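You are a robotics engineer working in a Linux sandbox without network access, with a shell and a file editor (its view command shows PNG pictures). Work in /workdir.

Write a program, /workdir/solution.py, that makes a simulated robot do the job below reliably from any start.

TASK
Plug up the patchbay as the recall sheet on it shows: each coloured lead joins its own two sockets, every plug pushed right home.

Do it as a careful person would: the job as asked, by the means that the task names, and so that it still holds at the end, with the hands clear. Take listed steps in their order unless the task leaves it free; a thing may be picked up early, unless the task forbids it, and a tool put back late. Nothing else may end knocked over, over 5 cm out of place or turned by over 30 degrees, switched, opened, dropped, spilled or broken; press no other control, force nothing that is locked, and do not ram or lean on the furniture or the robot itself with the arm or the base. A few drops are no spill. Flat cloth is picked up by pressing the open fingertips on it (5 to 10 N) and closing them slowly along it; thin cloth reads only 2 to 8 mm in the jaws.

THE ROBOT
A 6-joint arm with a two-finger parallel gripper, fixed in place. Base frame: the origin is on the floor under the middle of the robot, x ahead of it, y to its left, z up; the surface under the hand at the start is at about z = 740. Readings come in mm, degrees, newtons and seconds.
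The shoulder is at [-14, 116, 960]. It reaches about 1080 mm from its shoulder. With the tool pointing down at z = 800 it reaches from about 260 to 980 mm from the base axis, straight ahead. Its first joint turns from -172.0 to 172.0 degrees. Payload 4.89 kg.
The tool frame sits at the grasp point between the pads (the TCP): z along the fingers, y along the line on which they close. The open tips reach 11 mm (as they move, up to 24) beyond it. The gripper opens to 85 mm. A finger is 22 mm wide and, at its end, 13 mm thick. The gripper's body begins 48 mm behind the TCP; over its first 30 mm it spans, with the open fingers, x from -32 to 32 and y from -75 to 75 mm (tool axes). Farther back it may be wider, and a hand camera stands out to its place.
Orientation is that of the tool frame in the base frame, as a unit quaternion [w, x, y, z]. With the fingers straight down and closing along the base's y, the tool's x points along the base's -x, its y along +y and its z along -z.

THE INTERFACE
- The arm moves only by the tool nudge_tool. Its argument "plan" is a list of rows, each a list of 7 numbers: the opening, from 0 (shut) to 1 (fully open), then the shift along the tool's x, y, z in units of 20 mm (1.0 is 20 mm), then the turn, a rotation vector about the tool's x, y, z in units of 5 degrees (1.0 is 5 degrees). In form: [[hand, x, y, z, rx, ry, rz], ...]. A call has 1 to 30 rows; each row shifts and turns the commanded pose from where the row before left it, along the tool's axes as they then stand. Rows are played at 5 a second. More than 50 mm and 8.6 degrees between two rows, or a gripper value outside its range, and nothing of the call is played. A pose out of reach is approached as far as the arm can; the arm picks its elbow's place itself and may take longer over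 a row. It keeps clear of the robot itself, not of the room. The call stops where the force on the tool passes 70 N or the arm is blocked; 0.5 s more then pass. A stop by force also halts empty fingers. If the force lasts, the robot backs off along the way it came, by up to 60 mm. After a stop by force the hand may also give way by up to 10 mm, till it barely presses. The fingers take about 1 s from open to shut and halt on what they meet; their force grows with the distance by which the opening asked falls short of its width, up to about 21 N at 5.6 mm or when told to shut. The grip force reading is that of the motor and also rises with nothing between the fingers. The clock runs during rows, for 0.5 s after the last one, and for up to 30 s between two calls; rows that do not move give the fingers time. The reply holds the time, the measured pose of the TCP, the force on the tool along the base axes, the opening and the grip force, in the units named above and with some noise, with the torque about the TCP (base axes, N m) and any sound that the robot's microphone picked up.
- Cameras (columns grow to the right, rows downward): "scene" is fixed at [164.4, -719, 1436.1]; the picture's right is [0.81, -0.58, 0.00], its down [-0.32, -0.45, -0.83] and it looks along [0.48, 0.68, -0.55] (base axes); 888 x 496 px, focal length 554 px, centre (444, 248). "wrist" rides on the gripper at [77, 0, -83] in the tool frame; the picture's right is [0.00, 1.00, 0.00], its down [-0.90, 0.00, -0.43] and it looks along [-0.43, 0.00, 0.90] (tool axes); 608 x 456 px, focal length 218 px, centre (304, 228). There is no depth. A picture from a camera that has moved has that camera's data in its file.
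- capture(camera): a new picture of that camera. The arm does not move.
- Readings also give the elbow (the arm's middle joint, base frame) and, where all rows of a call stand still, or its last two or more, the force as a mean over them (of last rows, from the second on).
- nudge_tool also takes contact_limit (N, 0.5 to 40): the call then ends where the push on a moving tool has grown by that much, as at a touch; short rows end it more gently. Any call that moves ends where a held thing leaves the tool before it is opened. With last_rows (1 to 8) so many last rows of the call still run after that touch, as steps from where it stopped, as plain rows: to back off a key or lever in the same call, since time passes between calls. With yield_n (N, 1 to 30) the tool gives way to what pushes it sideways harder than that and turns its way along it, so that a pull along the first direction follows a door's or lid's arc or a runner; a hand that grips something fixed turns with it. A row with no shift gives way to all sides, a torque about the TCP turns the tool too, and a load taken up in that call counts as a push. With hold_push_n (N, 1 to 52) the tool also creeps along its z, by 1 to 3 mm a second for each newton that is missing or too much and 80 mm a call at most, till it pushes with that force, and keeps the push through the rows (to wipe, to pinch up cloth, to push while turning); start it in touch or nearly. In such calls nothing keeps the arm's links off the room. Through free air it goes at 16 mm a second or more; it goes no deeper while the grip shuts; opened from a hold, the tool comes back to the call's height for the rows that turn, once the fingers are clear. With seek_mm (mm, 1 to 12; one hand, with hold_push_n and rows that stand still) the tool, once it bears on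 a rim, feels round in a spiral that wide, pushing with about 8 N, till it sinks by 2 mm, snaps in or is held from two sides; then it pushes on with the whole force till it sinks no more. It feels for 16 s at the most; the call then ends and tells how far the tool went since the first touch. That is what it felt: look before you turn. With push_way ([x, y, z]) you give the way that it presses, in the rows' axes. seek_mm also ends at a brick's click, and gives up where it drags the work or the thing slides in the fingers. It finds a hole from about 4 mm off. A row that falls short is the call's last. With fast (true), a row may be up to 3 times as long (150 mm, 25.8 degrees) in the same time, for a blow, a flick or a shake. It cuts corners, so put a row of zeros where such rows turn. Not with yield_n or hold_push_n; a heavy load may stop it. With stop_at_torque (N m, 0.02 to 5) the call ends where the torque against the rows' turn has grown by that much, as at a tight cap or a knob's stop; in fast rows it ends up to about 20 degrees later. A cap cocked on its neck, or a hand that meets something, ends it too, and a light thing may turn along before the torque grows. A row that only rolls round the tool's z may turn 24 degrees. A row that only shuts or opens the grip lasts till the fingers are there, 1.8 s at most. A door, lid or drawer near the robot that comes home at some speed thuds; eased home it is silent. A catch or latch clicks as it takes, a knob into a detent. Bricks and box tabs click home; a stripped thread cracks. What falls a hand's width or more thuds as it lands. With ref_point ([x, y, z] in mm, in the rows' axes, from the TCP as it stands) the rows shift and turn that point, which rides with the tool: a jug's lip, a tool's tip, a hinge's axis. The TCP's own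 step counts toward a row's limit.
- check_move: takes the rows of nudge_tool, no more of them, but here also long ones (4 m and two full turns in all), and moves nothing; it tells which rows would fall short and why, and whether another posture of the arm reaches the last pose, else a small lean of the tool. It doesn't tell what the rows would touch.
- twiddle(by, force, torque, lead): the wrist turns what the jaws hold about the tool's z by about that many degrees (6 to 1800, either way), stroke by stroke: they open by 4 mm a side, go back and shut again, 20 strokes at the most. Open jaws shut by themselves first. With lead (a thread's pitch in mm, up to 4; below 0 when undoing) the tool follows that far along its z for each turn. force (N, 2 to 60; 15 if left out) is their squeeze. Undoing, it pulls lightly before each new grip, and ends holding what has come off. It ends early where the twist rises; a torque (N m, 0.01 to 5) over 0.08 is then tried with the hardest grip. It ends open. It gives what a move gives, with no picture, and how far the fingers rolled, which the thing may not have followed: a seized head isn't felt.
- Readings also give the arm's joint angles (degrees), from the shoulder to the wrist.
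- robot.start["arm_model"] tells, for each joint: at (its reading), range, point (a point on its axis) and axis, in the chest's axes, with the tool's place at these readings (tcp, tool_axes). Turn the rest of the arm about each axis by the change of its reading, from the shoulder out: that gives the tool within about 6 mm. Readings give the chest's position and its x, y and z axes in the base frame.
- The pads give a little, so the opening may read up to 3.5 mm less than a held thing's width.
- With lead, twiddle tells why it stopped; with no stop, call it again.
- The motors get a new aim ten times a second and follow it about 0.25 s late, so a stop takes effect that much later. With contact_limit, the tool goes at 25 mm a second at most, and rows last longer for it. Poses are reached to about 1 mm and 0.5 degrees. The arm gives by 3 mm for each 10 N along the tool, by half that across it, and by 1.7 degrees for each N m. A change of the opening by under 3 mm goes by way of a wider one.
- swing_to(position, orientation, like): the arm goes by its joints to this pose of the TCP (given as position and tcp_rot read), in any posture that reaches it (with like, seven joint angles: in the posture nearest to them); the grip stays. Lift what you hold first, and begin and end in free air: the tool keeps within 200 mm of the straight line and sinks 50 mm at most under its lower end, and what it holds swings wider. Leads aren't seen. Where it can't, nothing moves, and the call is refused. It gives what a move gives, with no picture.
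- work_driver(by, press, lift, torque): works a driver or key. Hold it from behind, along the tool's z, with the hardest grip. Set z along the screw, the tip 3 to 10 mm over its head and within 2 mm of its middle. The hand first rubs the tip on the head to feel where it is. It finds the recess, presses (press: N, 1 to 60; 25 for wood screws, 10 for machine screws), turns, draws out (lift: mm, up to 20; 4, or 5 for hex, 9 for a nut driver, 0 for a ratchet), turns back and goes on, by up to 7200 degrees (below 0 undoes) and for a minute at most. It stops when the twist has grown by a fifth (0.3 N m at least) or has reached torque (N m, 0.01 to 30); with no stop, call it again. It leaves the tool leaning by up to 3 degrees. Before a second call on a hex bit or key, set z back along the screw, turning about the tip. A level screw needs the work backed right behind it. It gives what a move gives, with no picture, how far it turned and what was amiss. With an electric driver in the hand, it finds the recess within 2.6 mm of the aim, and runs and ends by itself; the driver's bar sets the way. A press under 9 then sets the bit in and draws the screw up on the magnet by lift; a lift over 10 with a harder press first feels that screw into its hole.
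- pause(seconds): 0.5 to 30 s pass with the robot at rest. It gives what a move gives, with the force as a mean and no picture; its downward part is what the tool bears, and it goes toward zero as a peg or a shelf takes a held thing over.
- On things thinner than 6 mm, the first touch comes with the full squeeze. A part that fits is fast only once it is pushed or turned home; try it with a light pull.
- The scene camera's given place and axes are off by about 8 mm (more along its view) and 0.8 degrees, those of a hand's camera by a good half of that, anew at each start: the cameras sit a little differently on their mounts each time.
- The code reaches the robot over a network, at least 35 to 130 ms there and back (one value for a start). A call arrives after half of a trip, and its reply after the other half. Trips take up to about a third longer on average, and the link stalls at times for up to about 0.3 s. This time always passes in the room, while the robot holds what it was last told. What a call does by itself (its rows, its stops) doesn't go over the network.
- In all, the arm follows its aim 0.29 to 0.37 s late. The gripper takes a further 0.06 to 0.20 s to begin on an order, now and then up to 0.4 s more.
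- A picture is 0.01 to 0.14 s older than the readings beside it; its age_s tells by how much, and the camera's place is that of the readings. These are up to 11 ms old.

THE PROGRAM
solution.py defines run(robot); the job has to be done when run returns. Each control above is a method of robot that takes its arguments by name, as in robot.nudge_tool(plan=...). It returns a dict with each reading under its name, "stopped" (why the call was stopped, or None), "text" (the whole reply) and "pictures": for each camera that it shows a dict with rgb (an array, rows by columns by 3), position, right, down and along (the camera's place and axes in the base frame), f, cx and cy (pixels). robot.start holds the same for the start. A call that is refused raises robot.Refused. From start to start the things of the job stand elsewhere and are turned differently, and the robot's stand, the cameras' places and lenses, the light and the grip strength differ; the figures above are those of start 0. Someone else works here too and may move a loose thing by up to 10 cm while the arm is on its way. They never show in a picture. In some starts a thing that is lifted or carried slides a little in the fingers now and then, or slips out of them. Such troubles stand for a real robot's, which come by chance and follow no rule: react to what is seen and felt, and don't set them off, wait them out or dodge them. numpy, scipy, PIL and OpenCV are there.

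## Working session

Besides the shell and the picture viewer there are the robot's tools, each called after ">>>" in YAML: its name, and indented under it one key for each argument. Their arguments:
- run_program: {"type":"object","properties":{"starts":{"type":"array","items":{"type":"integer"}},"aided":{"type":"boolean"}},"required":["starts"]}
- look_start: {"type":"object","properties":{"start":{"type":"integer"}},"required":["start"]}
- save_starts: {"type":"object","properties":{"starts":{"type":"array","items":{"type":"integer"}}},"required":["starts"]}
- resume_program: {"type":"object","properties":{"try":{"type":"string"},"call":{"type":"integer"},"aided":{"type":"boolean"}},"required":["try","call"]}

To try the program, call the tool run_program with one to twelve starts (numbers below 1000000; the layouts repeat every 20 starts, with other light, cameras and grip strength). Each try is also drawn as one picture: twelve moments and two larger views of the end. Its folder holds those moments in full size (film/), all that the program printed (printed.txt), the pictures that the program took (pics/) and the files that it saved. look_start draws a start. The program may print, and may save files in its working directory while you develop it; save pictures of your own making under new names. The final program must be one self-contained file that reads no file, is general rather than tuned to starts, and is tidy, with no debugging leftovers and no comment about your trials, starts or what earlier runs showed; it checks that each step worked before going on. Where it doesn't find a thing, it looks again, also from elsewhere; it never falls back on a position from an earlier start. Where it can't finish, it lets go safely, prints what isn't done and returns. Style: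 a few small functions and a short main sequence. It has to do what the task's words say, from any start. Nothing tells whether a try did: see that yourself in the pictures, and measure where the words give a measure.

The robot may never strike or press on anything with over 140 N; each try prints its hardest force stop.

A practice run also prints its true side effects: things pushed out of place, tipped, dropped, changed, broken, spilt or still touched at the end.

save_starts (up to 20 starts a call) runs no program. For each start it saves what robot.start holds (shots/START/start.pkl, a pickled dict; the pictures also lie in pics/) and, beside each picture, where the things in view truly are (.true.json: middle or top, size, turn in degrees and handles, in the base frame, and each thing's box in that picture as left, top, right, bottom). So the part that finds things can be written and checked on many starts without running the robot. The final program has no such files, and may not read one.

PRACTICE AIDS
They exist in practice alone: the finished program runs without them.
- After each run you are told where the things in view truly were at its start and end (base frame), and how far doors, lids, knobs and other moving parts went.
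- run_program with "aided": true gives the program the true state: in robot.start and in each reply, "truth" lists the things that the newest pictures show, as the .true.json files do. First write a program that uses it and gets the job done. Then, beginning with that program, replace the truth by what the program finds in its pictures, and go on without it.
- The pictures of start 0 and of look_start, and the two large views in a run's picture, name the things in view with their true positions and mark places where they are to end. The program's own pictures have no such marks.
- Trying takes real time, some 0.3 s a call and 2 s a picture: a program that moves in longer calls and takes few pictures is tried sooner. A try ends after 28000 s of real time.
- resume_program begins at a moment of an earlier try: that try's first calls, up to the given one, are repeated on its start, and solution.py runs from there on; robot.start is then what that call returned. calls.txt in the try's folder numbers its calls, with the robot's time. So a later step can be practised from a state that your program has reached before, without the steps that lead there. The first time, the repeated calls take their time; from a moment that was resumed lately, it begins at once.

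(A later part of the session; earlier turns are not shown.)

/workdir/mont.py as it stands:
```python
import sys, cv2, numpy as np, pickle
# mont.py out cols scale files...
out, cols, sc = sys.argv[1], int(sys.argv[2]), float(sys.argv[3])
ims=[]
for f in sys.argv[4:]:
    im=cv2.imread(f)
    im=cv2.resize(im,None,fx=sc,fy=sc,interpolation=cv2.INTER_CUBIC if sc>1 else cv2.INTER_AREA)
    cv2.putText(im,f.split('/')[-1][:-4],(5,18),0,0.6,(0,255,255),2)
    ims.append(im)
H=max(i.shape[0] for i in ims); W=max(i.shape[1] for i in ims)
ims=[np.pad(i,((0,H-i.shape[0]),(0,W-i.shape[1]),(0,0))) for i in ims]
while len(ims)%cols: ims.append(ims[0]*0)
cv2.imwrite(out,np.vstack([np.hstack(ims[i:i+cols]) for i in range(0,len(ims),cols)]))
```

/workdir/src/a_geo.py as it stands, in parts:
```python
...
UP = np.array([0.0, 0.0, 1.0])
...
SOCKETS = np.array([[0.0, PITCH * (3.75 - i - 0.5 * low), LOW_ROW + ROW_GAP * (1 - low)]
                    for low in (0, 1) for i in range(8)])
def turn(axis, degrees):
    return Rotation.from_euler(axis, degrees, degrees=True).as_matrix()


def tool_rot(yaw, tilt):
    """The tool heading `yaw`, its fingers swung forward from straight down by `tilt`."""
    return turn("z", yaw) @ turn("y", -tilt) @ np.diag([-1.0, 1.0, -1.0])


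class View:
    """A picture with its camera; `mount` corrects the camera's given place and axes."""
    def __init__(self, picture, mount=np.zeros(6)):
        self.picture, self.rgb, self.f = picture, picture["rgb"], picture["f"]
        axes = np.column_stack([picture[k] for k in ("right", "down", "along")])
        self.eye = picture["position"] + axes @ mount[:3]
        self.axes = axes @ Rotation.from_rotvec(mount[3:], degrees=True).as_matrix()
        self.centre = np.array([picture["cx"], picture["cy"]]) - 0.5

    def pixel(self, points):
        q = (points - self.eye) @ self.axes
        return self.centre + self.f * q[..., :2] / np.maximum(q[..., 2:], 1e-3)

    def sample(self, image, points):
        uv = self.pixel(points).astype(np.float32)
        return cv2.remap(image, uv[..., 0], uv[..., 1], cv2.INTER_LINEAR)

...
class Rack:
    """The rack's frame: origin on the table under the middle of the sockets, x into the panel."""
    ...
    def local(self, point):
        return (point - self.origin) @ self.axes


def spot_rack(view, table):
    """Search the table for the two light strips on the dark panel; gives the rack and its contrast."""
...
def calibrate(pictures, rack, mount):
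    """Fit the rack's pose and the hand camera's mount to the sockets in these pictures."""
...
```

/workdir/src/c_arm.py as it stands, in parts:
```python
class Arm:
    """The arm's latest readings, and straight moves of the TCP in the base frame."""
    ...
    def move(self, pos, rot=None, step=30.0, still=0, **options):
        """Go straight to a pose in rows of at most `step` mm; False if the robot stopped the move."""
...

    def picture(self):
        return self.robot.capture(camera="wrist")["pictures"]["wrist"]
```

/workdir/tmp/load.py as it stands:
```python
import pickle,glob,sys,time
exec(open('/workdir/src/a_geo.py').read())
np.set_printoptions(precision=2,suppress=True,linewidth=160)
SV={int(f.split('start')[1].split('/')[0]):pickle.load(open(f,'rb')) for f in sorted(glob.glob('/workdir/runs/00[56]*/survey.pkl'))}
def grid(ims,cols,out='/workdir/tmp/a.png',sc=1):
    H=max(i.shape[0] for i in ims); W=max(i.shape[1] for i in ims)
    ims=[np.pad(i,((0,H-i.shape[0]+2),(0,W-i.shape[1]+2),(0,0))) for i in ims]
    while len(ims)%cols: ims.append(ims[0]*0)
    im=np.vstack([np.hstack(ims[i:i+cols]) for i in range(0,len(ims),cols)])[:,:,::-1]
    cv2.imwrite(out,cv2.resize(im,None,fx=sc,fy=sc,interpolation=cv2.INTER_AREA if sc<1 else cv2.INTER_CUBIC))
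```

View /workdir/tmp/a.png

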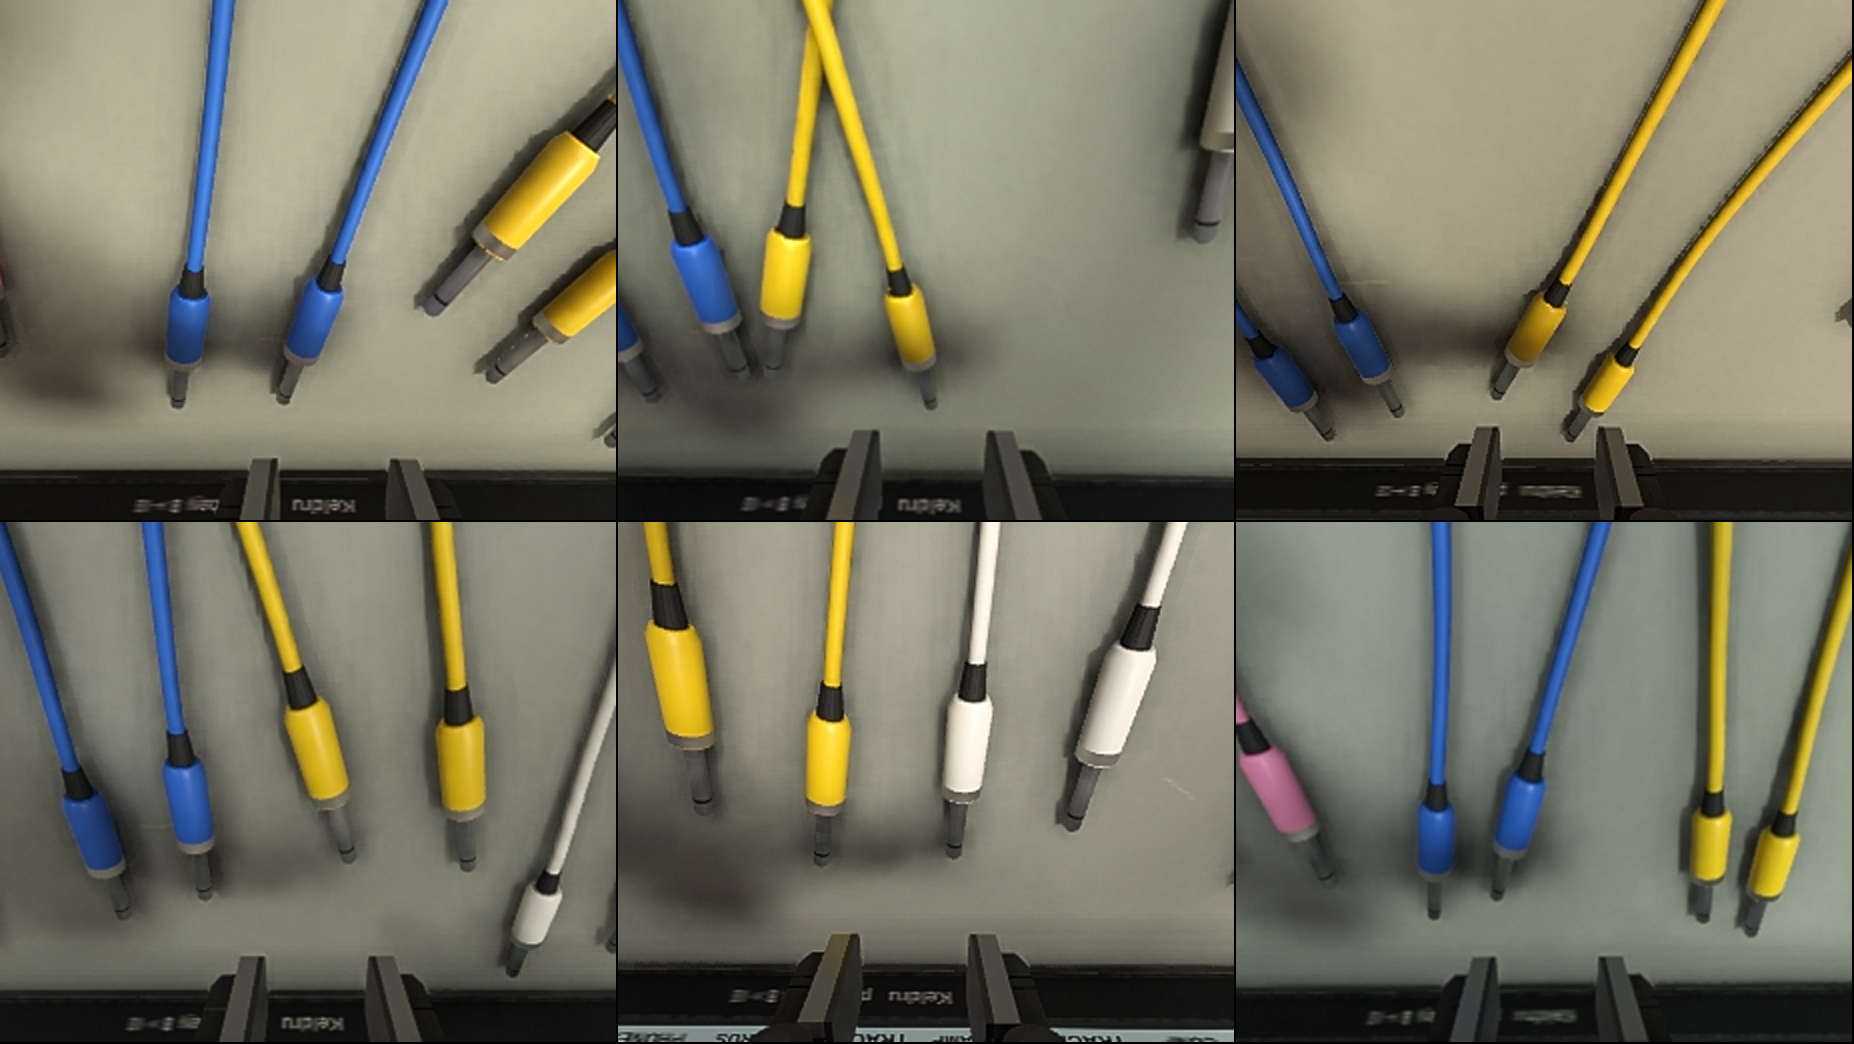

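```bash
cd /workdir; cat > src/b_see.py <<'E'


# The leads' hues in degrees; the white lead has none.
HUES = {"red": 1, "orange": 27, "yellow": 49, "green": 135, "blue": 221, "purple": 270, "pink": 323}
COLOURS = [*HUES, "white"]

# A plug along its axis, in mm from the middle of its coloured barrel.
BOOT_END, BARREL_END, BARREL_FRONT, COLLAR, TIP, RADIUS = -25.0, -15.0, 15.0, 19.0, 49.0, 7.0


def hue_and_chroma(rgb):
    hsv = cv2.cvtColor(rgb.astype(np.float32), cv2.COLOR_RGB2HSV)
    return hsv[..., 0], hsv[..., 1] * hsv[..., 2], hsv[..., 2]


def hue_gap(hue, colour):
    return abs((hue - HUES[colour] + 180) % 360 - 180)


def read_sheet(view, rack):
    """The sheet's diagram as {colour: (lower socket, upper socket)}, and the white balance of its paper."""
    y, up = np.meshgrid(np.arange(230.0, -231, -1), np.arange(300.0, 140, -1))
    flat = view.sample(view.rgb, rack.at(np.stack([18 + 0.353 * up, y, 150 + 0.935 * up], -1)))
    paper = np.median(flat.reshape(-1, 3), axis=0)
    hue, chroma, _ = hue_and_chroma(cv2.blur(flat * (paper.mean() / paper), (7, 7)))
    lattices = [(np.repeat([row, row + round(62.5 * size)], 8), np.round(col - SOCKETS[:, 1] * size * 48 / 52).astype(int))
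                for row in range(30, 85) for col in range(215, 246) for size in (0.96, 0.98, 1, 1.02, 1.04)]
    dots = max(lattices, key=lambda lattice: chroma[lattice].sum())
    tinted = chroma[dots] > 0.2 * paper.mean()
    cost = np.array([np.where(tinted, hue_gap(hue[dots], c), 90) for c in HUES] + [90.0 * tinted])
    upper, lower = (linear_sum_assignment(cost[:, row:row + 8])[1] + row for row in (0, 8))
    if max(cost[range(8), upper].max(), cost[range(8), lower].max()) > 14:
        return None, None
    return {c: (int(lower[i]), int(upper[i])) for i, c in enumerate(COLOURS)}, paper.mean() / paper


class Paint:
    """How strongly each pixel of a view shows each lead's colour."""

    def __init__(self, view, balance):
        self.view = view
        self.hue, self.chroma, self.value = hue_and_chroma(cv2.GaussianBlur(view.rgb * balance, (0, 0), 0.6))
        self.around = cv2.medianBlur(np.uint8(np.clip(self.value, 0, 255)), 51).astype(np.float32) + 1
        self.dark = np.clip(2.2 - 3 * self.value / self.around, 0, 1)

    def strength(self, colour):
        if colour == "white":
            return np.maximum(self.value - 2.5 * self.chroma, 0)
        return self.chroma * np.clip((15 - hue_gap(self.hue, colour)) / 6, 0, 1)

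    def mask(self, colour):
        if colour == "white":
            return np.clip((self.strength(colour) / self.around - 0.95) / 0.15, 0, 1) * np.clip(self.value / 25 - 3, 0, 1)
        vivid = 0.17 if colour == "pink" else 0.3
        return np.clip((self.strength(colour) / (self.value + 20) - vivid) / 0.1, 0, 1)


class Plug:
    """A plug's pose: the middle of its barrel, and the yaw and rise of its axis in degrees."""

    def __init__(self, colour, pose, score=0.0):
        self.colour, self.pose, self.score = colour, np.array(pose, float), score
        self.middle, (self.yaw, self.rise) = self.pose[:3], self.pose[3:]
        yaw, rise = np.radians(self.pose[3:])
        self.axis = np.array([np.cos(yaw) * np.cos(rise), np.sin(yaw) * np.cos(rise), np.sin(rise)])
        self.side = np.array([-np.sin(yaw), np.cos(yaw), 0])


def skin(middle, axis, eye, spots):
    """Points on plugs, given as (along the axis, radius, angle from the side that faces the eye)."""
    middle, axis = middle[..., None, :], axis[..., None, :]
    across = np.cross(axis, eye - middle)
    across /= np.linalg.norm(across, axis=-1, keepdims=True)
    along, radius, angle = spots.T[..., None]
    angle = np.radians(angle)
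    return middle + along * axis + radius * (np.cos(angle) * np.cross(across, axis) + np.sin(angle) * across)


BARREL_SPOTS = [(s, RADIUS, a) for s in (-10, -5, 0, 5, 10, 13) for a in (-40, 0, 40)]
BOOT_SPOTS = [(s, 3.5, a) for s in (-22, -20, -18) for a in (-15, 15)]
CABLE_SPOTS = [(s, 2.5, 0) for s in (-29, -32, -35)]
BARE_SPOTS = [(s, 10, a) for s in (-8, 0, 8) for a in (-90, 90)] + [(17.5, RADIUS, 0), (26, 3, 0), (32, 3, 0), (40, 3, 0)]
LOOK_SPOTS = [BARREL_SPOTS, BOOT_SPOTS, CABLE_SPOTS, BARE_SPOTS]


def likeness(paint, mask, middles, axes):
    """From 0 to 1, how much the picture looks like a plug of the mask's colour at each pose."""
    view = paint.view
    barrel, boot, cable, bare = (
        view.sample(image, skin(middles, axes, view.eye, np.array(spots, float))).mean(-1)
        for image, spots in zip((mask, paint.dark * (1 - mask), mask, mask), LOOK_SPOTS))
    return barrel * (0.3 + 0.7 * boot) * (0.7 + 0.3 * cable) * (1 - 0.9 * bare)


def find_plugs(paint, colour, height):
    """The plugs of this colour that lie about level at this height, the likeliest first."""
    view, mask = paint.view, paint.mask(colour)
    x, y = np.meshgrid(np.arange(-120, 260, 1.5), np.arange(-330, 330, 1.5))
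    ground = np.array([*view.eye[:2], height]) + np.stack([x, y, 0 * x], -1) @ turn("z", view.yaw).T
    thick = cv2.blur(view.sample(mask, ground), (7, 7))
    middles = ground[(thick > 0.7) & (np.linalg.norm(ground - view.eye, axis=-1) < 1.9 * (view.eye[2] - height))]
    middles = middles[::len(middles) // 2500 + 1]
    if not len(middles):
        return []
    yaws = np.arange(-180, 180, 8)
    scores = np.array([likeness(paint, mask, middles, turn("z", yaw)[:, 0]) for yaw in yaws])
    plugs = []
    while scores.max() > 0.4 and len(plugs) < 4:
        k, i = np.unravel_index(scores.argmax(), scores.shape)
        plugs.append(Plug(colour, [*middles[i], yaws[k], 0], scores.max()))
        scores[:, np.linalg.norm(middles - middles[i], axis=1) < 12] = 0
    return plugs


def outline(plug, eye):
    """Points on the edges of a plug's colour, and points 1 mm outside of these."""
    graze = np.degrees(np.arccos(RADIUS / max(np.linalg.norm(np.cross(plug.axis, eye - plug.middle)), 20)))
    edges = [(s, RADIUS, a, 0, 1) for s in np.linspace(-11, 13, 9) for a in (-graze, graze)]
    edges += [(BARREL_FRONT, RADIUS, a, 1, 0) for a in np.linspace(-40, 40, 7)]
    edges += [(BARREL_END, 4.2, a, -1, 0) for a in np.linspace(-30, 30, 5)]
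    edges += [(BOOT_END, 2.6, a, 1, 0) for a in (-20, 0, 20)]
    edges = np.array(edges)
    outside = edges[:, :3] + np.pad(edges[:, 3:], ((0, 0), (0, 1)))
    return skin(plug.middle, plug.axis, eye, edges[:, :3]), skin(plug.middle, plug.axis, eye, outside)


def find_edges(paint, strength, plug, reach):
    """For each outline point: the nearby pixel where the colour ends, the way out there, and whether it is sharp."""
    inner, outer = (paint.view.pixel(p) for p in outline(plug, paint.view.eye))
    scale = paint.view.f / np.linalg.norm(plug.middle - paint.view.eye)
    way = (outer - inner) / np.linalg.norm(outer - inner, axis=1, keepdims=True)
    steps = np.arange(-reach * scale - 1, reach * scale + 1, 0.1)
    line = inner[:, None] + steps[:, None] * way[:, None]
    profile = ndimage.map_coordinates(strength, [line[..., 1], line[..., 0]], order=1)
    fall = -ndimage.gaussian_filter1d(profile, 6, order=1, mode="nearest")
    best = (fall * np.exp(-0.5 * (steps / (reach * scale)) ** 2)).argmax(1)
    for _ in range(8):
        best = np.clip(best + np.sign(np.gradient(fall, axis=1)[range(len(best)), best]).astype(int), 0, len(steps) - 1)
    sharp = (fall[range(len(best)), best] > 0.006 * profile.max(1) + 0.1) & (best > 3) & (best < len(steps) - 4)
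    return inner + steps[best, None] * way, way, sharp


def fit_plug(paints, guess, doubt, reaches=(5, 2.5, 1.5)):
    """Fit a plug's outline to the views, trusting the guess within `doubt`; its score is the share that fits."""
    plug, strengths = guess, [p.strength(guess.colour) for p in paints]
    for reach in reaches:
        edges = [find_edges(p, s, plug, reach) for p, s in zip(paints, strengths)]
        sharp = np.concatenate([e[2] for e in edges])

        def misses(pose):
            off = [((p.view.pixel(outline(Plug(None, pose), p.view.eye)[0]) - at) * way).sum(1)
                   for p, (at, way, _) in zip(paints, edges)]
            return np.r_[np.concatenate(off)[sharp], 0.5 * (pose - guess.pose) / doubt]

        fit = least_squares(misses, plug.pose, loss="cauchy", f_scale=0.4 * reach, x_scale=doubt, max_nfev=25)
        plug = Plug(guess.colour, fit.x, (abs(fit.fun[:-5]) < 0.8).sum() / len(sharp))
    return plug
E
python3 - <<'E'
s=open('/workdir/src/a_geo.py').read()
s=s.replace("""picture["cy"]]) - 0.5
""","""picture["cy"]]) - 0.5
        self.yaw = np.degrees(np.arctan2(-axes[0, 0], axes[1, 0]))
""")
open('/workdir/src/a_geo.py','w').write(s)
s=open('/workdir/tmp/load.py').read()
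s=s.replace("np.set_print","exec(open('/workdir/src/b_see.py').read())\nnp.set_print",1)
open('/workdir/tmp/load.py','w').write(s)
E
cat > tmp/t2.py <<'E'
exec(open('/workdir/tmp/load.py').read())
errs=[]; t0=time.time()
for s,D in SV.items():
    rack=Rack(D['rack']); plan,bal=read_sheet(View(D['sheet']['pic'],D['mount']),rack)
    if s==9: print(plan); ref=plan
    assert plan==ref
    P={k:Paint(View(D[k]['pic'],D['mount']),bal) for k in D if k[:3] in('top','low')}
    truth={(t['name'].split()[0],tuple(t['centre'])):t for k in P for t in D[k]['truth'] if 'plug' in t['name']}
    line=[]
    for c in COLOURS:
        f=[(p,k) for k in P if k[:3]=='top' for p in find_plugs(P[k],c,rack.table+7)]
        f.sort(key=lambda x:-x[0].score); u=[]
        for p,k in f:
            if all(np.linalg.norm(p.middle-q.middle)>12 for q in u): u.append(p)
        line.append(c[:2]+' '+'/'.join('%.2f'%p.score for p in u))
        for p in u[:2]:
            vis=[P[k] for k in P if 20<P[k].view.pixel(p.middle)[0]<588 and 25<P[k].view.pixel(p.middle)[1]<245 and abs(rack.local(P[k].view.eye-p.middle+rack.origin)[1])<1.0*(P[k].view.eye[2]-747)]
            if not vis: continue
            q=fit_plug(vis,p,np.array([10,10,4,15,8.]))
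            for (cc,cen),t in truth.items():
                d=q.middle+12*q.axis-cen
                if cc==c and np.linalg.norm(d)<12:
                    errs.append((s,COLOURS.index(c),len(vis),d@q.axis,d@q.side,d[2],(q.yaw-t['yaw'])%180-90,q.rise,q.score)); break
    print(s,' '.join(line))
print(time.time()-t0)
e=np.array(errs)
for n in (1,2,3):
    m=e[:,2]==n; print(n,m.sum(),e[m,3:].mean(0),e[m,3:].std(0))
m=e[:,1]==7; print('white',e[m,3:].mean(0),e[m,3:].std(0))
print(e[(abs(e[:,3:6]).max(1)>3)|(abs(e[:,6])>3)|(e[:,8]<.7)][:20])
E
python3 tmp/t2.py
```

```text
{'red': (10, 0), 'orange': (15, 6), 'yellow': (12, 3), 'green': (8, 1), 'blue': (14, 4), 'purple': (13, 7), 'pink': (11, 5), 'white': (9, 2)}
9 re 0.99/0.97/0.50 or 1.00/0.99/0.50/0.44/0.43 ye 1.00/1.00/0.53/0.46 gr 0.98/0.95 bl 0.99/0.99/0.41 pu 1.00/0.96 pi 1.00/1.00 wh 0.98/0.91/0.55/0.53/0.50/0.49/0.48/0.47/0.47/0.45/0.43/0.43
21 re 0.99/0.99/0.41 or 1.00/0.99/0.42/0.42 ye 1.00/1.00/0.41 gr 0.96/0.92/0.42 bl 1.00/1.00/0.52/0.44 pu 1.00/0.99 pi 0.99/0.99/0.40 wh 0.97/0.95/0.58/0.52/0.52/0.47/0.47/0.47/0.47/0.46/0.46/0.42
22 re 1.00/0.95 or 0.98/0.97/0.49/0.47 ye 1.00/0.99/0.71/0.46/0.45/0.43 gr 1.00/0.98 bl 1.00/1.00/0.51/0.44 pu 0.95/0.93 pi 1.00/1.00 wh 0.89/0.88/0.60/0.50/0.49/0.49/0.49/0.48/0.47/0.46/0.46/0.45
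23 re 1.00/1.00/0.40 or 1.00/1.00 ye 1.00/1.00/0.46 gr 0.99/0.99 bl 1.00/0.94/0.55/0.47/0.46 pu 0.98/0.95 pi 1.00/0.99 wh 0.99/0.97/0.51/0.49/0.49/0.47/0.44/0.44
24 re 1.00/0.99/0.40 or 1.00/0.99/0.47 ye 1.00/1.00/0.41 gr 0.99/0.96 bl 1.00/0.99/0.41 pu 0.99/0.96 pi 0.99/0.98 wh 0.94/0.94/0.58/0.53/0.51/0.49/0.48/0.48/0.44/0.44/0.43/0.42
26 re 1.00/1.00/0.42 or 1.00/0.97/0.45/0.42 ye 1.00/1.00 gr 1.00/0.99 bl 1.00/1.00/0.52/0.41 pu 1.00/1.00 pi 1.00/0.98 wh 0.90/0.90/0.49/0.45/0.44/0.43/0.43/0.42
27 re 1.00/1.00/0.41 or 0.99/0.97/0.42 ye 1.00/1.00/0.43 gr 0.97/0.94 bl 1.00/1.00 pu 1.00/0.99 pi 0.96/0.94 wh 1.00/1.00/0.52/0.48/0.48/0.47/0.47/0.45/0.42/0.41
32 re 1.00/1.00/0.48 or 0.95/0.91/0.40 ye 1.00/1.00 gr 0.99/0.99 bl 1.00/0.99/0.55 pu 0.99/0.97 pi 0.99/0.99 wh 1.00/0.98/0.55/0.52/0.49/0.48/0.47/0.47/0.47/0.46/0.46/0.45
34 re 1.00/0.98/0.44 or 0.99/0.98/0.52/0.49/0.48/0.43/0.40 ye 1.00/0.97/0.48/0.44/0.41 gr 0.99/0.94 bl 1.00/0.99/0.49/0.46/0.41 pu 0.98/0.95 pi 0.94/0.94 wh 0.95/0.95/0.55/0.50/0.47/0.47/0.47/0.46/0.46/0.44/0.44
36 re 1.00/0.99/0.41 or 1.00/1.00/0.49/0.46 ye 1.00/1.00/0.44 gr 0.97/0.95 bl 1.00/1.00 pu 0.99/0.98 pi 1.00/1.00 wh 1.00/0.97/0.54/0.51/0.47/0.47/0.47/0.45/0.44/0.43/0.42/0.41
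37 re 0.98/0.96 or 0.99/0.98 ye 1.00/0.99/0.41 gr 0.97/0.94 bl 1.00/1.00 pu 0.99/0.97 pi 1.00/0.99 wh 1.00/1.00/0.60/0.49/0.49/0.47/0.46/0.46/0.44/0.43/0.42
39 re 1.00/0.99/0.44 or 0.97/0.95/0.43 ye 1.00/1.00/0.52/0.45/0.44 gr 1.00/0.89/0.41 bl 0.98/0.97/0.40 pu 0.98/0.92 pi 0.98/0.97 wh 0.92/0.80/0.53/0.50/0.49/0.49/0.49/0.48/0.48/0.46/0.45/0.45/0.44/0.44
108.54768228530884
1 3 [ 1.97  4.13 -6.27 -0.18  0.46  1.  ] [0.46 1.56 2.52 1.87 3.87 0.  ]
2 13 [-0.65  0.8  -0.17  0.78 -1.99  0.94] [0.9  0.59 0.94 1.36 3.1  0.04]
3 62 [-0.64  0.06 -0.18  0.13 -1.94  0.92] [0.61 0.89 0.72 1.38 2.9  0.07]
white [-0.4   0.19  0.    0.3  -1.22  0.91] [0.61 0.72 0.66 0.65 2.11 0.08]
[[23.    3.    1.    2.44  3.63 -4.   -0.31  2.03  1.  ]
 [32.    3.    3.    0.02 -2.14  1.84 -3.14  3.72  0.84]
 [34.    3.    1.    1.35  2.52 -5.03  2.17 -4.86  1.  ]
 [36.    3.    1.    2.11  6.24 -9.78 -2.41  4.22  1.  ]
 [37.    3.    3.    0.3  -0.79  1.11 -4.29  4.68  0.71]
 [37.    4.    3.    0.33  0.38  1.46  4.34  7.19  0.81]]
```

```bash
cd /workdir; cat > tmp/t3.py <<'E'
exec(open('/workdir/tmp/load.py').read())
import collections
acc=collections.defaultdict(list)
for s,D in SV.items():
    rack=Rack(D['rack']); plan,bal=read_sheet(View(D['sheet']['pic'],D['mount']),rack)
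    for k in D:
        if k[:3] not in('low','top'): continue
        P=Paint(View(D[k]['pic'],D['mount']),bal)
        for t in D[k]['truth']:
            if 'plug' not in t['name'] or t['yaw']>0: continue
            c=t['name'].split()[0]; yaw=t['yaw']+90
            g=Plug(c,[*(np.array(t['centre'])-12*turn('z',yaw)[:,0]-[0,0,740-rack.table]),yaw,0])
            uv=P.view.pixel(g.middle)
            if not(170<uv[0]<440 and 25<uv[1]<235): continue
            q=fit_plug([P],g,np.array([3,3,.01,5,.01]),(2,1.5))
            at,way,sharp=find_edges(P,P.strength(c),q,1.5)
            i,o=(P.view.pixel(x) for x in outline(q,P.view.eye))
            r=((at-i)*way).sum(1); r[~sharp]=np.nan
            sc=np.linalg.norm(o-i,axis=1)
            dd=q.middle-g.middle
            acc[k[:3]].append(np.r_[r/sc,dd@q.axis,dd@q.side,q.yaw-yaw]); acc[k[:3]+c].append(acc[k[:3]][-1]); acc['s%d'%s+k[:3]].append(acc[k[:3]][-1])
for k in ('low','top'):
    v=np.array(acc[k]); print(k,len(v),np.nanmedian(v,0),np.nanstd(v,0)[-3:],sep='\n')
for k in sorted(acc):
    if 'low' in k: v=np.array(acc[k]); print(k,len(v),np.array([np.nanmedian(v[:,a:b]) for a,b in((0,18),(18,25),(25,30),(30,33))]),end=' | ')
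E
python3 tmp/t3.py
```

```text
low
82
[-0.23 -0.27 -0.13 -0.2  -0.16 -0.19 -0.19 -0.21 -0.22 -0.22 -0.19 -0.23 -0.21 -0.21 -0.2  -0.18 -0.22 -0.19 -0.41 -0.51 -0.51 -0.47 -0.47 -0.41 -0.37 -0.06
 -0.06 -0.05 -0.07 -0.1   0.27  0.24  0.25  0.25  0.29 -0.04]
[0.61 0.78 1.1 ]
top
159
[-0.44 -0.56 -0.34 -0.36 -0.36 -0.36 -0.38 -0.36 -0.38 -0.36 -0.39 -0.37 -0.41 -0.39 -0.39 -0.38 -0.44 -0.41 -0.18 -0.31 -0.34 -0.3  -0.29 -0.27 -0.11  0.01
  0.01  0.01 -0.01 -0.02  0.76  0.75  0.75 -0.24  0.26  0.12]
[0.61 0.93 1.12]
low 82 [-0.21 -0.46 -0.06  0.26] | lowblue 18 [-0.24 -0.49 -0.1   0.14] | lowgreen 1 [-0.47 -1.28 -0.57  0.02] | lowred 18 [-0.25 -0.41 -0.03  0.34] | lowwhite 22 [-0.05 -0.36 -0.08  0.13] | lowyellow 23 [-0.28 -0.47 -0.05  0.32] | s21low 8 [-0.23 -0.37 -0.04  0.31] | s22low 4 [-0.17 -0.39 -0.17  0.29] | s23low 7 [-0.15 -0.45 -0.06  0.33] | s24low 8 [-0.24 -0.64 -0.08  0.2 ] | s26low 5 [-0.21 -0.66 -0.03  0.08] | s27low 8 [-0.27 -0.65 -0.09  0.21] | s32low 7 [-0.12 -0.46 -0.03  0.33] | s34low 8 [-0.17 -0.56 -0.07  0.36] | s36low 7 [-0.23 -0.3  -0.09  0.27] | s37low 6 [-0.21 -0.38 -0.04  0.36] | s39low 7 [-0.29 -0.23 -0.1   0.02] | s9low 7 [-0.12 -0.34 -0.12  0.12] | topyellow 33 [-0.37 -0.31 -0.02  0.9 ] | 
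```

```bash
cd /workdir; python3 - <<'E'
s=open('src/b_see.py').read()
s=s.replace("-25.0, -15.0, 15.0, 19.0, 49.0, 7.0","-24.5, -15.1, 14.8, 19.0, 49.0, 7.0")
s=s.replace("    return inner + steps[best, None] * way, way, sharp","    bleed = 0.07 if plug.colour == \"white\" else 0.28\n    return inner + (steps[best, None] + bleed) * way, way, sharp")
s=s.replace("""        self.side = np.array([-np.sin(yaw), np.cos(yaw), 0])
""","""        self.side = np.array([-np.sin(yaw), np.cos(yaw), 0])

    def axes(self):
        return turn("z", self.yaw) @ turn("y", -self.rise)

    def moved(self, rot, shift):
        x, y, z = rot @ self.axis
        angles = np.degrees([np.arctan2(y, x), np.arcsin(z)])
        return Plug(self.colour, [*(rot @ self.middle + shift), *angles], self.score)
""")
open('src/b_see.py','w').write(s)
s=open('src/c_arm.py').read()
s=s.replace("""    def picture(self):""","""    def settle(self, pos, rot, within=0.5):
        \"\"\"Go to a pose and correct what the readings still show amiss.\"\"\"
        for _ in range(4):
            self.move(pos, rot, step=10, still=1)
            if np.linalg.norm(self.pos - pos) < within:
                break

    def grip(self, opening):
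        self.opening = opening
        self.move(self.pos, still=2)

    def picture(self):""")
open('src/c_arm.py','w').write(s)
E
cat > src/d_job.py <<'E'


TILT = 20.0
NOMINAL_GRIP = Plug(None, [5.0, 0, -20.5, 0, 0])


def hand_pose(grip, plug):
    """The TCP's pose that puts a plug, held as in `grip`, at the pose of `plug`."""
    level = plug.axes() @ grip.axes().T
    return plug.middle - level @ grip.middle, level @ tool_rot(0, TILT)


class Job:
    def __init__(self, robot):
        self.arm, self.plugged, self.last_seen = Arm(robot), {}, {}

    def look(self):
        return Paint(View(self.arm.picture(), self.mount), self.balance)

    def survey(self):
        arm = self.arm
        arm.move(np.array([450, 0, 1020.0]), tool_rot(0, 45), step=45, still=1)
        far = arm.picture()
        rack = calibrate([far], spot_rack(View(far), 740)[0], np.zeros(6))[0]
        arm.move(rack.at([-120, 0, 415]), tool_rot(rack.yaw, 65), step=45, still=1)
        sheet, pictures = arm.picture(), []
        for x, y, z, yaw, tilt in [(-110, 0, 200, 0, 62), (-90, -60, 170, 35, 45), (-90, 60, 170, -35, 45), (-60, 0, 160, 0, 25)]:
            arm.move(rack.at([x, y, z]), tool_rot(rack.yaw + yaw, tilt), step=45, still=2)
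            pictures.append(arm.picture())
        self.rack, self.mount, counts, miss = calibrate(pictures, rack, np.zeros(6))
        self.patch, self.balance = read_sheet(View(sheet, self.mount), self.rack)
        log("rack", self.rack.pose, self.mount, counts, miss)

    def seated(self, colour, socket, out=0.0):
        return Plug(colour, [*self.rack.at(SOCKETS[socket] - [COLLAR + out, 0, 0]), self.rack.yaw, 0])

    def loose_plugs(self, paint, colour):
        taken = [paint.view.pixel(self.seated(c, s).middle) for s, c in self.plugged.items() if c == colour]
        found = []
        for height in (RADIUS, 35, 65):
            for plug in find_plugs(paint, colour, self.rack.table + height):
                pixel = paint.view.pixel(plug.middle)
                if plug.score > 0.6 and all(np.linalg.norm(pixel - t) > 12 for t in taken):
                    found.append(plug)
                    taken.append(pixel)
        return sorted(found, key=lambda p: -p.score)

    def search(self, colour, socket):
        rack, arm = self.rack, self.arm
        fresh = colour not in self.plugged.values()
        y0 = self.last_seen.get(colour, 1.6 * SOCKETS[socket, 1])
        for x, y in sorted([(x, y) for x in (-110, -250) for y in (-440, -330, -220, -110, 0, 110, 220, 330)],
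                           key=lambda s: abs(s[1] - y0) - s[0]):
            arm.move(rack.at([x, y, 200]), tool_rot(rack.yaw, 5), step=40, still=1)
            paint = self.look()
            plugs = self.loose_plugs(paint, colour)
            log("search", colour, (x, y), [(rack.local(p.middle).round(), p.yaw, round(p.score, 2)) for p in plugs])
            if len(plugs) >= 1 + fresh:
                plugs = plugs[:1 + fresh]
                self.last_seen[colour] = np.mean([rack.local(p.middle)[1] for p in plugs])
                return paint, min(plugs, key=lambda p: abs(rack.local(p.middle)[1] - SOCKETS[socket, 1]))
        return None, None

    def pick(self, paint, plug):
        arm, rack = self.arm, self.rack
        pos, rot = hand_pose(NOMINAL_GRIP, plug)
        arm.opening = 26
        arm.move(np.r_[pos[:2], rack.table + 165], rot, still=1)
        above = self.look()
        again = [p for p in self.loose_plugs(above, plug.colour) if np.linalg.norm(p.middle - plug.middle) < 25]
        log("hover", [(rack.local(p.middle).round(), p.yaw, round(p.score, 2)) for p in again])
        plug = fit_plug([paint, above], plug, np.array([10, 10, 10, 15, 8.0]))
        log("fit", rack.local(plug.middle), plug.pose[3:], plug.score)
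        pos, rot = hand_pose(NOMINAL_GRIP, plug)
        arm.move(pos + 25 * UP, rot, step=15, still=1)
        near = self.look()
        plug = fit_plug([above, near], plug, np.array([5, 5, 3, 10, 4.0]))
        log("fit2", rack.local(plug.middle), plug.pose[3:], plug.score, truth(plug))
        pos, rot = hand_pose(NOMINAL_GRIP, plug)
        arm.settle(pos + 18 * UP, rot, 0.8)
        free = arm.move(pos - 2.5 * UP, rot, step=2, contact_limit=3)
        log("down", free, arm.pos - pos, arm.force)
        arm.move(arm.pos + 1.0 * UP)
        arm.grip(0)
        log("shut", arm.width, arm.pos - pos, arm.force)
        level = arm.rot @ tool_rot(0, TILT).T
        grip = plug.moved(level.T, -level.T @ arm.pos)
        return Plug(plug.colour, grip.pose * [1, 0, 1, 0, 1])

    def see_grip(self, grip):
        arm = self.arm
        level = arm.rot @ tool_rot(0, TILT).T
        plug = fit_plug([self.look()], grip.moved(level, arm.pos), np.array([3, 3, 3, 4, 8.0]), (3, 2, 1))
        seen = plug.moved(level.T, -level.T @ arm.pos)
        log("grip", grip.pose, seen.pose, round(plug.score, 2), arm.width, truth(plug))
        return seen

    def carry(self, grip, socket):
        arm, rack = self.arm, self.rack
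        pos, rot = hand_pose(grip, self.seated(grip.colour, socket, 50))
        lift = (145 if socket < 8 or any(s < 8 for s in self.plugged) else 90) + rack.table + 20
        ok = [arm.move(np.r_[arm.pos[:2], lift], step=12)]
        log("lifted", arm.force, arm.width)
        ok.append(arm.move(np.r_[pos[:2], lift], rot, step=15))
        log("carried", arm.force, arm.width)
        arm.move(*hand_pose(grip, self.seated(grip.colour, socket, 42)), step=12, still=1)

    def insert(self, grip, socket):
        arm, rack = self.arm, self.rack
        grip = self.see_grip(grip)
        arm.settle(*hand_pose(grip, self.seated(grip.colour, socket, 34)))
        home, rot = hand_pose(grip, self.seated(grip.colour, socket))
        free = arm.move(home - 20 * rack.inward, rot, step=1.5, contact_limit=8)
        log("enter", free, rack.axes.T @ (arm.pos - home), arm.force)
        if not free and rack.inward @ (arm.pos - home) < -25:
            return False
        arm.move(arm.pos + (rack.inward @ (home - arm.pos) + 6) * rack.inward, step=1.5, contact_limit=16, still=2)
        log("push", rack.axes.T @ (arm.pos - home), arm.force, arm.reply.get("heard"), arm.reply["stopped"])
        return True

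    def release(self):
        arm = self.arm
        arm.grip(24)
        arm.move(arm.pos - 30 * arm.rot[:, 2], step=15)
        arm.move(np.r_[arm.pos[:2] - 15 * self.rack.inward[:2], self.rack.table + 185], step=25)

    def plug_in(self, colour, socket):
        log("==", colour, socket)
        paint, plug = self.search(colour, socket)
        if plug is None:
            return False
        grip = self.pick(paint, plug)
        if not 12 < self.arm.width < 16:
            self.release()
            return False
        self.carry(grip, socket)
        done = self.insert(grip, socket)
        if not done:
            self.arm.move(self.arm.pos - 40 * self.rack.inward)
        self.release()
        if done:
            self.plugged[socket] = colour
            self.last_seen[colour] = (self.last_seen[colour] + SOCKETS[socket, 1]) / 2
        return done
E
cat > src/dev.py <<'E'


import pickle, time, sys
np.set_printoptions(precision=1, suppress=True, linewidth=200)
LOG = open("log.txt", "w")
DEV = {"truth": None, "n": 0, "calls": 0, "t": 0}
def log(*a):
    print("[%d %.0f]" % (DEV["calls"], DEV["t"]), *[("%.2f" % x if isinstance(x, float) else x) for x in a], file=LOG, flush=True)
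def truth(plug):
    best = None
    for t in DEV["truth"] or []:
        if t["name"] == plug.colour + " jack plug":
            d = plug.middle + 12 * plug.axis - t["centre"]
            if np.linalg.norm(d) < 20:
                best = "T err %s yaw %.1f tilt %s" % (plug.axes().T @ d, (plug.yaw - t.get("yaw", 0)) % 180 - 90, t.get("tilt"))
    return best
class Spy:
    def __init__(s, robot):
        s.r = robot; s.start = robot.start; s.Refused = robot.Refused
    def __getattr__(s, name):
        f = getattr(s.r, name)
        def g(**k):
            r = f(**k); DEV["calls"] += 1; DEV["t"] = r.get("t", DEV["t"])
            if name == "capture":
                DEV["truth"] = r.get("truth")
            if "heard" in r.get("text", ""):
                log("   HEARD", r.get("heard"))
            return r
        return g
def scene(job):
    job.arm.robot.capture(camera="scene")
E
cat > tmp/main.py <<'E'
def run(robot):
    job = Job(Spy(robot))
    job.survey()
    for c, k in [("green",0),("red",0),("red",1),("white",0),("green",1),("white",1),("yellow",0),("pink",0),("yellow",1),("blue",0),("blue",1),("purple",0),("pink",1),("orange",0),("orange",1),("purple",1)]:
        for _ in range(2):
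            ok = job.plug_in(c, job.patch[c][k])
            if ok: break
        scene(job)
    print(job.plugged)
E
cat src/a_geo.py src/b_see.py src/c_arm.py src/d_job.py src/dev.py tmp/main.py > solution.py
```

```text
(no output)
```

>>> run_program:
  starts: [0]
  aided: true

```text
start 0: the program ran to its end; ended at 767 s after 471 calls; force stops 3, the hardest at 80 N; side effects: none; picture: runs/007_start0/film.png
truly, at the start (base frame, mm): green patch lead middle [644.0, 296.0, 743.0]; green jack plug middle [772.0, 333.0, 747.0], turned -84.0 degrees; green jack plug middle [793.0, 291.0, 747.0], turned -84.0 degrees; red patch lead middle [574.0, 190.0, 743.0]; red jack plug middle [719.0, 221.0, 747.0], turned -86.0 degrees; red jack plug middle [706.0, 176.0, 747.0], turned -86.0 degrees; white patch lead middle [580.0, 95.0, 743.0]; white jack plug middle [713.0, 99.0, 747.0], turned -98.0 degrees; white jack plug middle [723.0, 53.0, 747.0], turned -98.0 degrees; yellow patch lead middle [587.0, 7.0, 743.0]; yellow jack plug middle [735.0, 7.0, 747.0], turned -98.0 degrees; yellow jack plug middle [713.0, -34.0, 747.0], turned -98.0 degrees; blue patch lead middle [573.0, -94.0, 743.0]; blue jack plug middle [706.0, -96.0, 747.0], turned -101.0 degrees; blue jack plug middle [713.0, -142.0, 747.0], turned -101.0 degrees; pink patch lead middle [593.0, -206.0, 743.0]
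truly, at the end (base frame, mm): green patch lead middle [692.0, 33.0, 779.0]; green jack plug middle [796.0, 70.0, 802.0], turned -82.0 degrees; red patch lead middle [750.0, -110.0, 771.0]; red jack plug middle [663.0, 2.0, 753.0], turned 8.0 degrees; red jack plug middle [811.0, -33.0, 802.0], turned -82.0 degrees; white patch lead middle [664.0, 23.0, 752.0]; white jack plug middle [764.0, 122.0, 748.0], turned -59.0 degrees; white jack plug middle [803.0, 18.0, 802.0], turned -82.0 degrees; yellow patch lead middle [660.0, -63.0, 755.0]; yellow jack plug middle [749.0, 78.0, 747.0], turned -40.0 degrees; yellow jack plug middle [801.0, -87.0, 801.0], turned -82.0 degrees; blue patch lead middle [662.0, -104.0, 760.0]; blue jack plug middle [791.0, -79.0, 750.0], turned 150.0 degrees; blue jack plug middle [785.0, -183.0, 747.0], turned 59.0 degrees; pink patch lead middle [662.0, -102.0, 799.0]; pink jack plug middle [752.0, 14.0, 750.0], turned -67.0 degrees
{8: 'green', 10: 'red', 9: 'white', 1: 'green', 12: 'yellow', 14: 'blue', 4: 'blue', 13: 'purple', 5: 'pink', 15: 'orange', 6: 'orange', 7: 'purple'}
```

```bash
cd /workdir; head -90 runs/007_start0/log.txt | cut -c1-200 | sed 's/array//g; s/np.float64//g; s/np.float32//g'; python3 mont.py tmp/a.png 3 0.7 $(ls runs/007_start0/pics/*scene.png | sed -n 2,10p)
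```

```text
[12 20] rack [816.5 -44.1 739.8   1. ] [-2.8  0.2  3.1 -0.4  0.1 -0.2] [16, 16, 16, 15] 0.03
[12 20] == green 8
[14 26] search green (-110, 220) [(([-50., 378.,   7.]), (4.0), (0.96)), (([-30., 336.,   7.]), (4.0), (0.95))]
[16 28] hover [(([-31., 335.,   7.]), (4.0), (1.0))]
[16 28] fit [-31.  335.4   9. ] [ 6.4 -0.8] 1.00
[18 32] fit2 [-29.8 335.4   6.7] [ 6.6 -1.1] 1.00 T err [-0.1  1.1 -0.7] yaw 0.6 tilt 90
[21 37] down False [-0.3 -0.8 -1.1] [ 0.  -0.1  0.5]
[23 40] shut 13.70 [-0.3 -1.   0.1] [-0.1 -0.   0.1]
[24 42] lifted [-0.2  0.2  0.1] 13.70
[25 46] carried [-0.3  1.6  0.6] 13.70
[27 47] grip [  5.6   0.  -20.5  -0.    0.5] [  3.2   0.9 -18.9   2.    0.6] 0.85 13.70 T err [-1.8  0.9  1.4] yaw 2.2 tilt 91
[29 52] enter True [-20.5   0.5   0. ] [-3.6  5.2  0.2]
[30 56]    HEARD snap
[30 56] push [-0.8  0.3  0.3] [ 0.7  2.9 -0.6] snap stopped in row 18: the force on the tool changed by as much as was asked; the commanded pose now lies on the row's line, as far along as the tool go
[34 61] == red 10
[36 63] search red (-110, 110) [(([-105.,  267.,    7.]), (4.0), (1.0)), (([-119.,  222.,    7.]), (4.0), (1.0))]
[38 66] hover [(([-118.,  222.,    7.]), (4.0), (0.99))]
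[38 66] fit [-119.   222.2    8. ] [4.7 0.1] 1.00
[40 69] fit2 [-118.9  222.3    8. ] [4.6 0.4] 1.00 T err [-0.2  1.   0.9] yaw 0.6 tilt 90
[43 74] down True [-0.6  0.1 -2.2] [-0.5 -0.6  1.7]
[45 77] shut 14.40 [ 0.1 -0.4 -1.6] [-0.  -0.1  0.7]
[46 80] lifted [ 0.7 -0.6 -0.6] 14.40
[47 82] carried [ 0.3 -0.8  0.1] 13.90
[49 84] grip [  5.1   0.  -18.9  -0.    0.2] [  2.9   0.5 -17.5  -1.6  -1.1] 0.97 13.90 T err [-2.5 -0.2  1.2] yaw -1.7 tilt 89
[54 92] enter True [-20.3  -0.8   1. ] [-5.2 -2.7  0.2]
[55 96]    HEARD snap
[55 96] push [-2.   0.   0.9] [-4.  -4.2  1.1] snap stopped in row 18: the force on the tool changed by as much as was asked; the commanded pose now lies on the row's line, as far along as the tool go
[59 102] == red 0
[61 103] search red (-110, 110) [(([-84., 273.,   7.]), (44.0), (0.97))]
[63 107] hover [(([-83., 273.,   7.]), (44.0), (1.0))]
[63 107] fit [-83.6 272.9   8.3] [44.3  1. ] 0.98
[65 110] fit2 [-82.9 273.1   7.3] [44.1  0.7] 0.98 T err [0.8 0.3 0.3] yaw 0.1 tilt 90
[70 117] down False [ 1.  -0.3  8.1] [-0.6  0.   1.1]
[72 120] shut 0.00 [ 1.5 -0.3 11.9] [-0.2 -0.1  4.1]
[75 126] == red 0
[77 128] search red (-110, 220) [(([-83., 271.,   7.]), (44.0), (0.97))]
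[79 131] hover [(([-82., 273.,   7.]), (44.0), (1.0))]
[79 131] fit [-82.1 271.9   7.5] [46.4  1.7] 1.00
[81 134] fit2 [-81.9 271.8   7.3] [45.9  0.6] 0.98 T err [0.7 0.4 0.3] yaw -0.1 tilt 90
[84 140] down False [-0.9 -0.5  7.6] [-0.2  0.2  0.4]
[86 142] shut 9.70 [-1.1  0.6  9.3] [0.  0.  1.1]
[90 147] == white 9
[92 150] search white (-110, 220) [(([-104.,  101.,    7.]), (-4.0), (0.98)), (([-111.,  148.,    7.]), (-4.0), (0.89))]
[94 154] hover [(([-103.,  102.,    7.]), (-4.0), (0.98))]
[94 154] fit [-103.7  101.3    7.3] [-8.9 -0.8] 1.00
[96 159] fit2 [-103.8  101.3    7.2] [-8.5 -0.6] 1.00 T err [-0.3  0.5 -0.1] yaw -0.5 tilt 90
[99 165] down True [ 1.7 -0.9 -1.4] [-0.1  0.2  1.9]
[101 167] shut 14.00 [ 1.6 -0.9 -0.9] [-0.  -0.7  0.9]
[102 170] lifted [0.3 0.  0.1] 14.00
[103 171] carried [-0.2  0.  -0.6] 14.00
[105 173] grip [  3.3   0.  -19.6  -0.    0.1] [  3.1  -0.  -19.5  -2.7   4.4] 0.70 14.00 T err [ 0.2 -1.   0.2] yaw -2.5 tilt 94
[110 181] enter True [-22.   -1.7   0.5] [-1.3 -4.7  0.5]
[111 186]    HEARD snap
[111 186] push [ 0.7 -1.3  0.1] [-17.1  -3.6   1.4] snap None
[115 191] == green 1
[117 193] search green (-110, 220) [(([-124.,  257.,    7.]), (60.0), (0.9))]
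[119 197] hover [(([-123.,  257.,    7.]), (60.0), (0.97))]
[119 197] fit [-123.3  256.7    8.2] [56.9 -2.4] 1.00
[121 200] fit2 [-122.5  257.8    6.3] [56.9 -0.9] 0.95 T err [ 1.3  0.8 -1. ] yaw 0.9 tilt 90
[126 209] down False [-0.6  0.8 -0.5] [0.5 0.1 0.9]
[128 211] shut 13.60 [-1.2 -0.4  0.5] [0.1 0.2 0.1]
[129 215] lifted [-0.8  0.1  0.6] 13.60
[130 217] carried [-1.   0.1 -0.3] 13.60
[132 219] grip [  6.   -0.  -21.    0.   -0.1] [  4.6   0.7 -19.8   1.5   0.6] 0.82 13.60 T err [-0.3  1.1  0.8] yaw 1.2 tilt 91
[134 223] enter True [-19.7   0.5  -0.4] [-3.9  4.1  1.3]
[135 228]    HEARD snap
[135 228] push [ 0.4  0.6 -0.2] [-16.9   2.7   4.1] snap None
[139 233] == white 2
[141 235] search white (-110, 110) []
[143 237] search white (-110, 220) [(([-48., 167.,   7.]), (4.0), (0.98))]
[145 240] hover []
[145 240] fit [-48.6 167.7   7.7] [ 7.1 -1.4] 0.89
[147 243] fit2 [-54.6 166.9  18.9] [ 7.4 -8.2] 0.65 T err [-7.6  0.1  9. ] yaw 1.4 tilt 90
[152 251] down False [ 0.3 -0.1 15.5] [-3.  -0.1  2.9]
[154 254] shut 3.70 [ 0.7  0.4 15.8] [-4.1 -0.2  1.2]
[157 258] == white 2
[159 260] search white (-110, 220) [(([-48., 167.,   7.]), (4.0), (0.98))]
[161 263] hover []
[161 263] fit [-47.8 167.6   6.4] [ 6.7 -0.7] 0.89
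[163 267] fit2 [-48.1 167.7   6.9] [ 6.4 -0.2] 0.89 T err [ 0.5 -0.  -0.3] yaw -0.6 tilt 90
[166 272] down False [ 1.6 -0.9  0.8] [-0.9  2.   2.9]
[168 275] shut 13.70 [ 0.6 -0.   1.3] [-0.9 -0.   2. ]
[169 277] lifted [-3.  -2.6 -0.1] 0.00
[170 280] carried [ -4.8  16.7 -30.3] 0.00
[172 281] grip [  4.4   0.  -21.8  -0.   -0. ] [ 16.6   0.7 -23.4  -2.3  26.8] 0.67 0.00 None
[177 289] enter False [-38.3   2.6  -8.2] [-15.1   4.9 -15.3]
[182 294] == yellow 12
[184 296] search yellow (-110, -110) [(([-93.,  56.,   7.]), (-4.0), (0.98))]
[186 298] search yellow (-110, 0) [(([-114.,   15.,    7.]), (-4.0), (0.99))]
[188 301] search yellow (-110, -220) [(([-116.,   15.,    7.]), (-4.0), (0.99)), (([-93.,  58.,   7.]), (-4.0), (0.88))]
```

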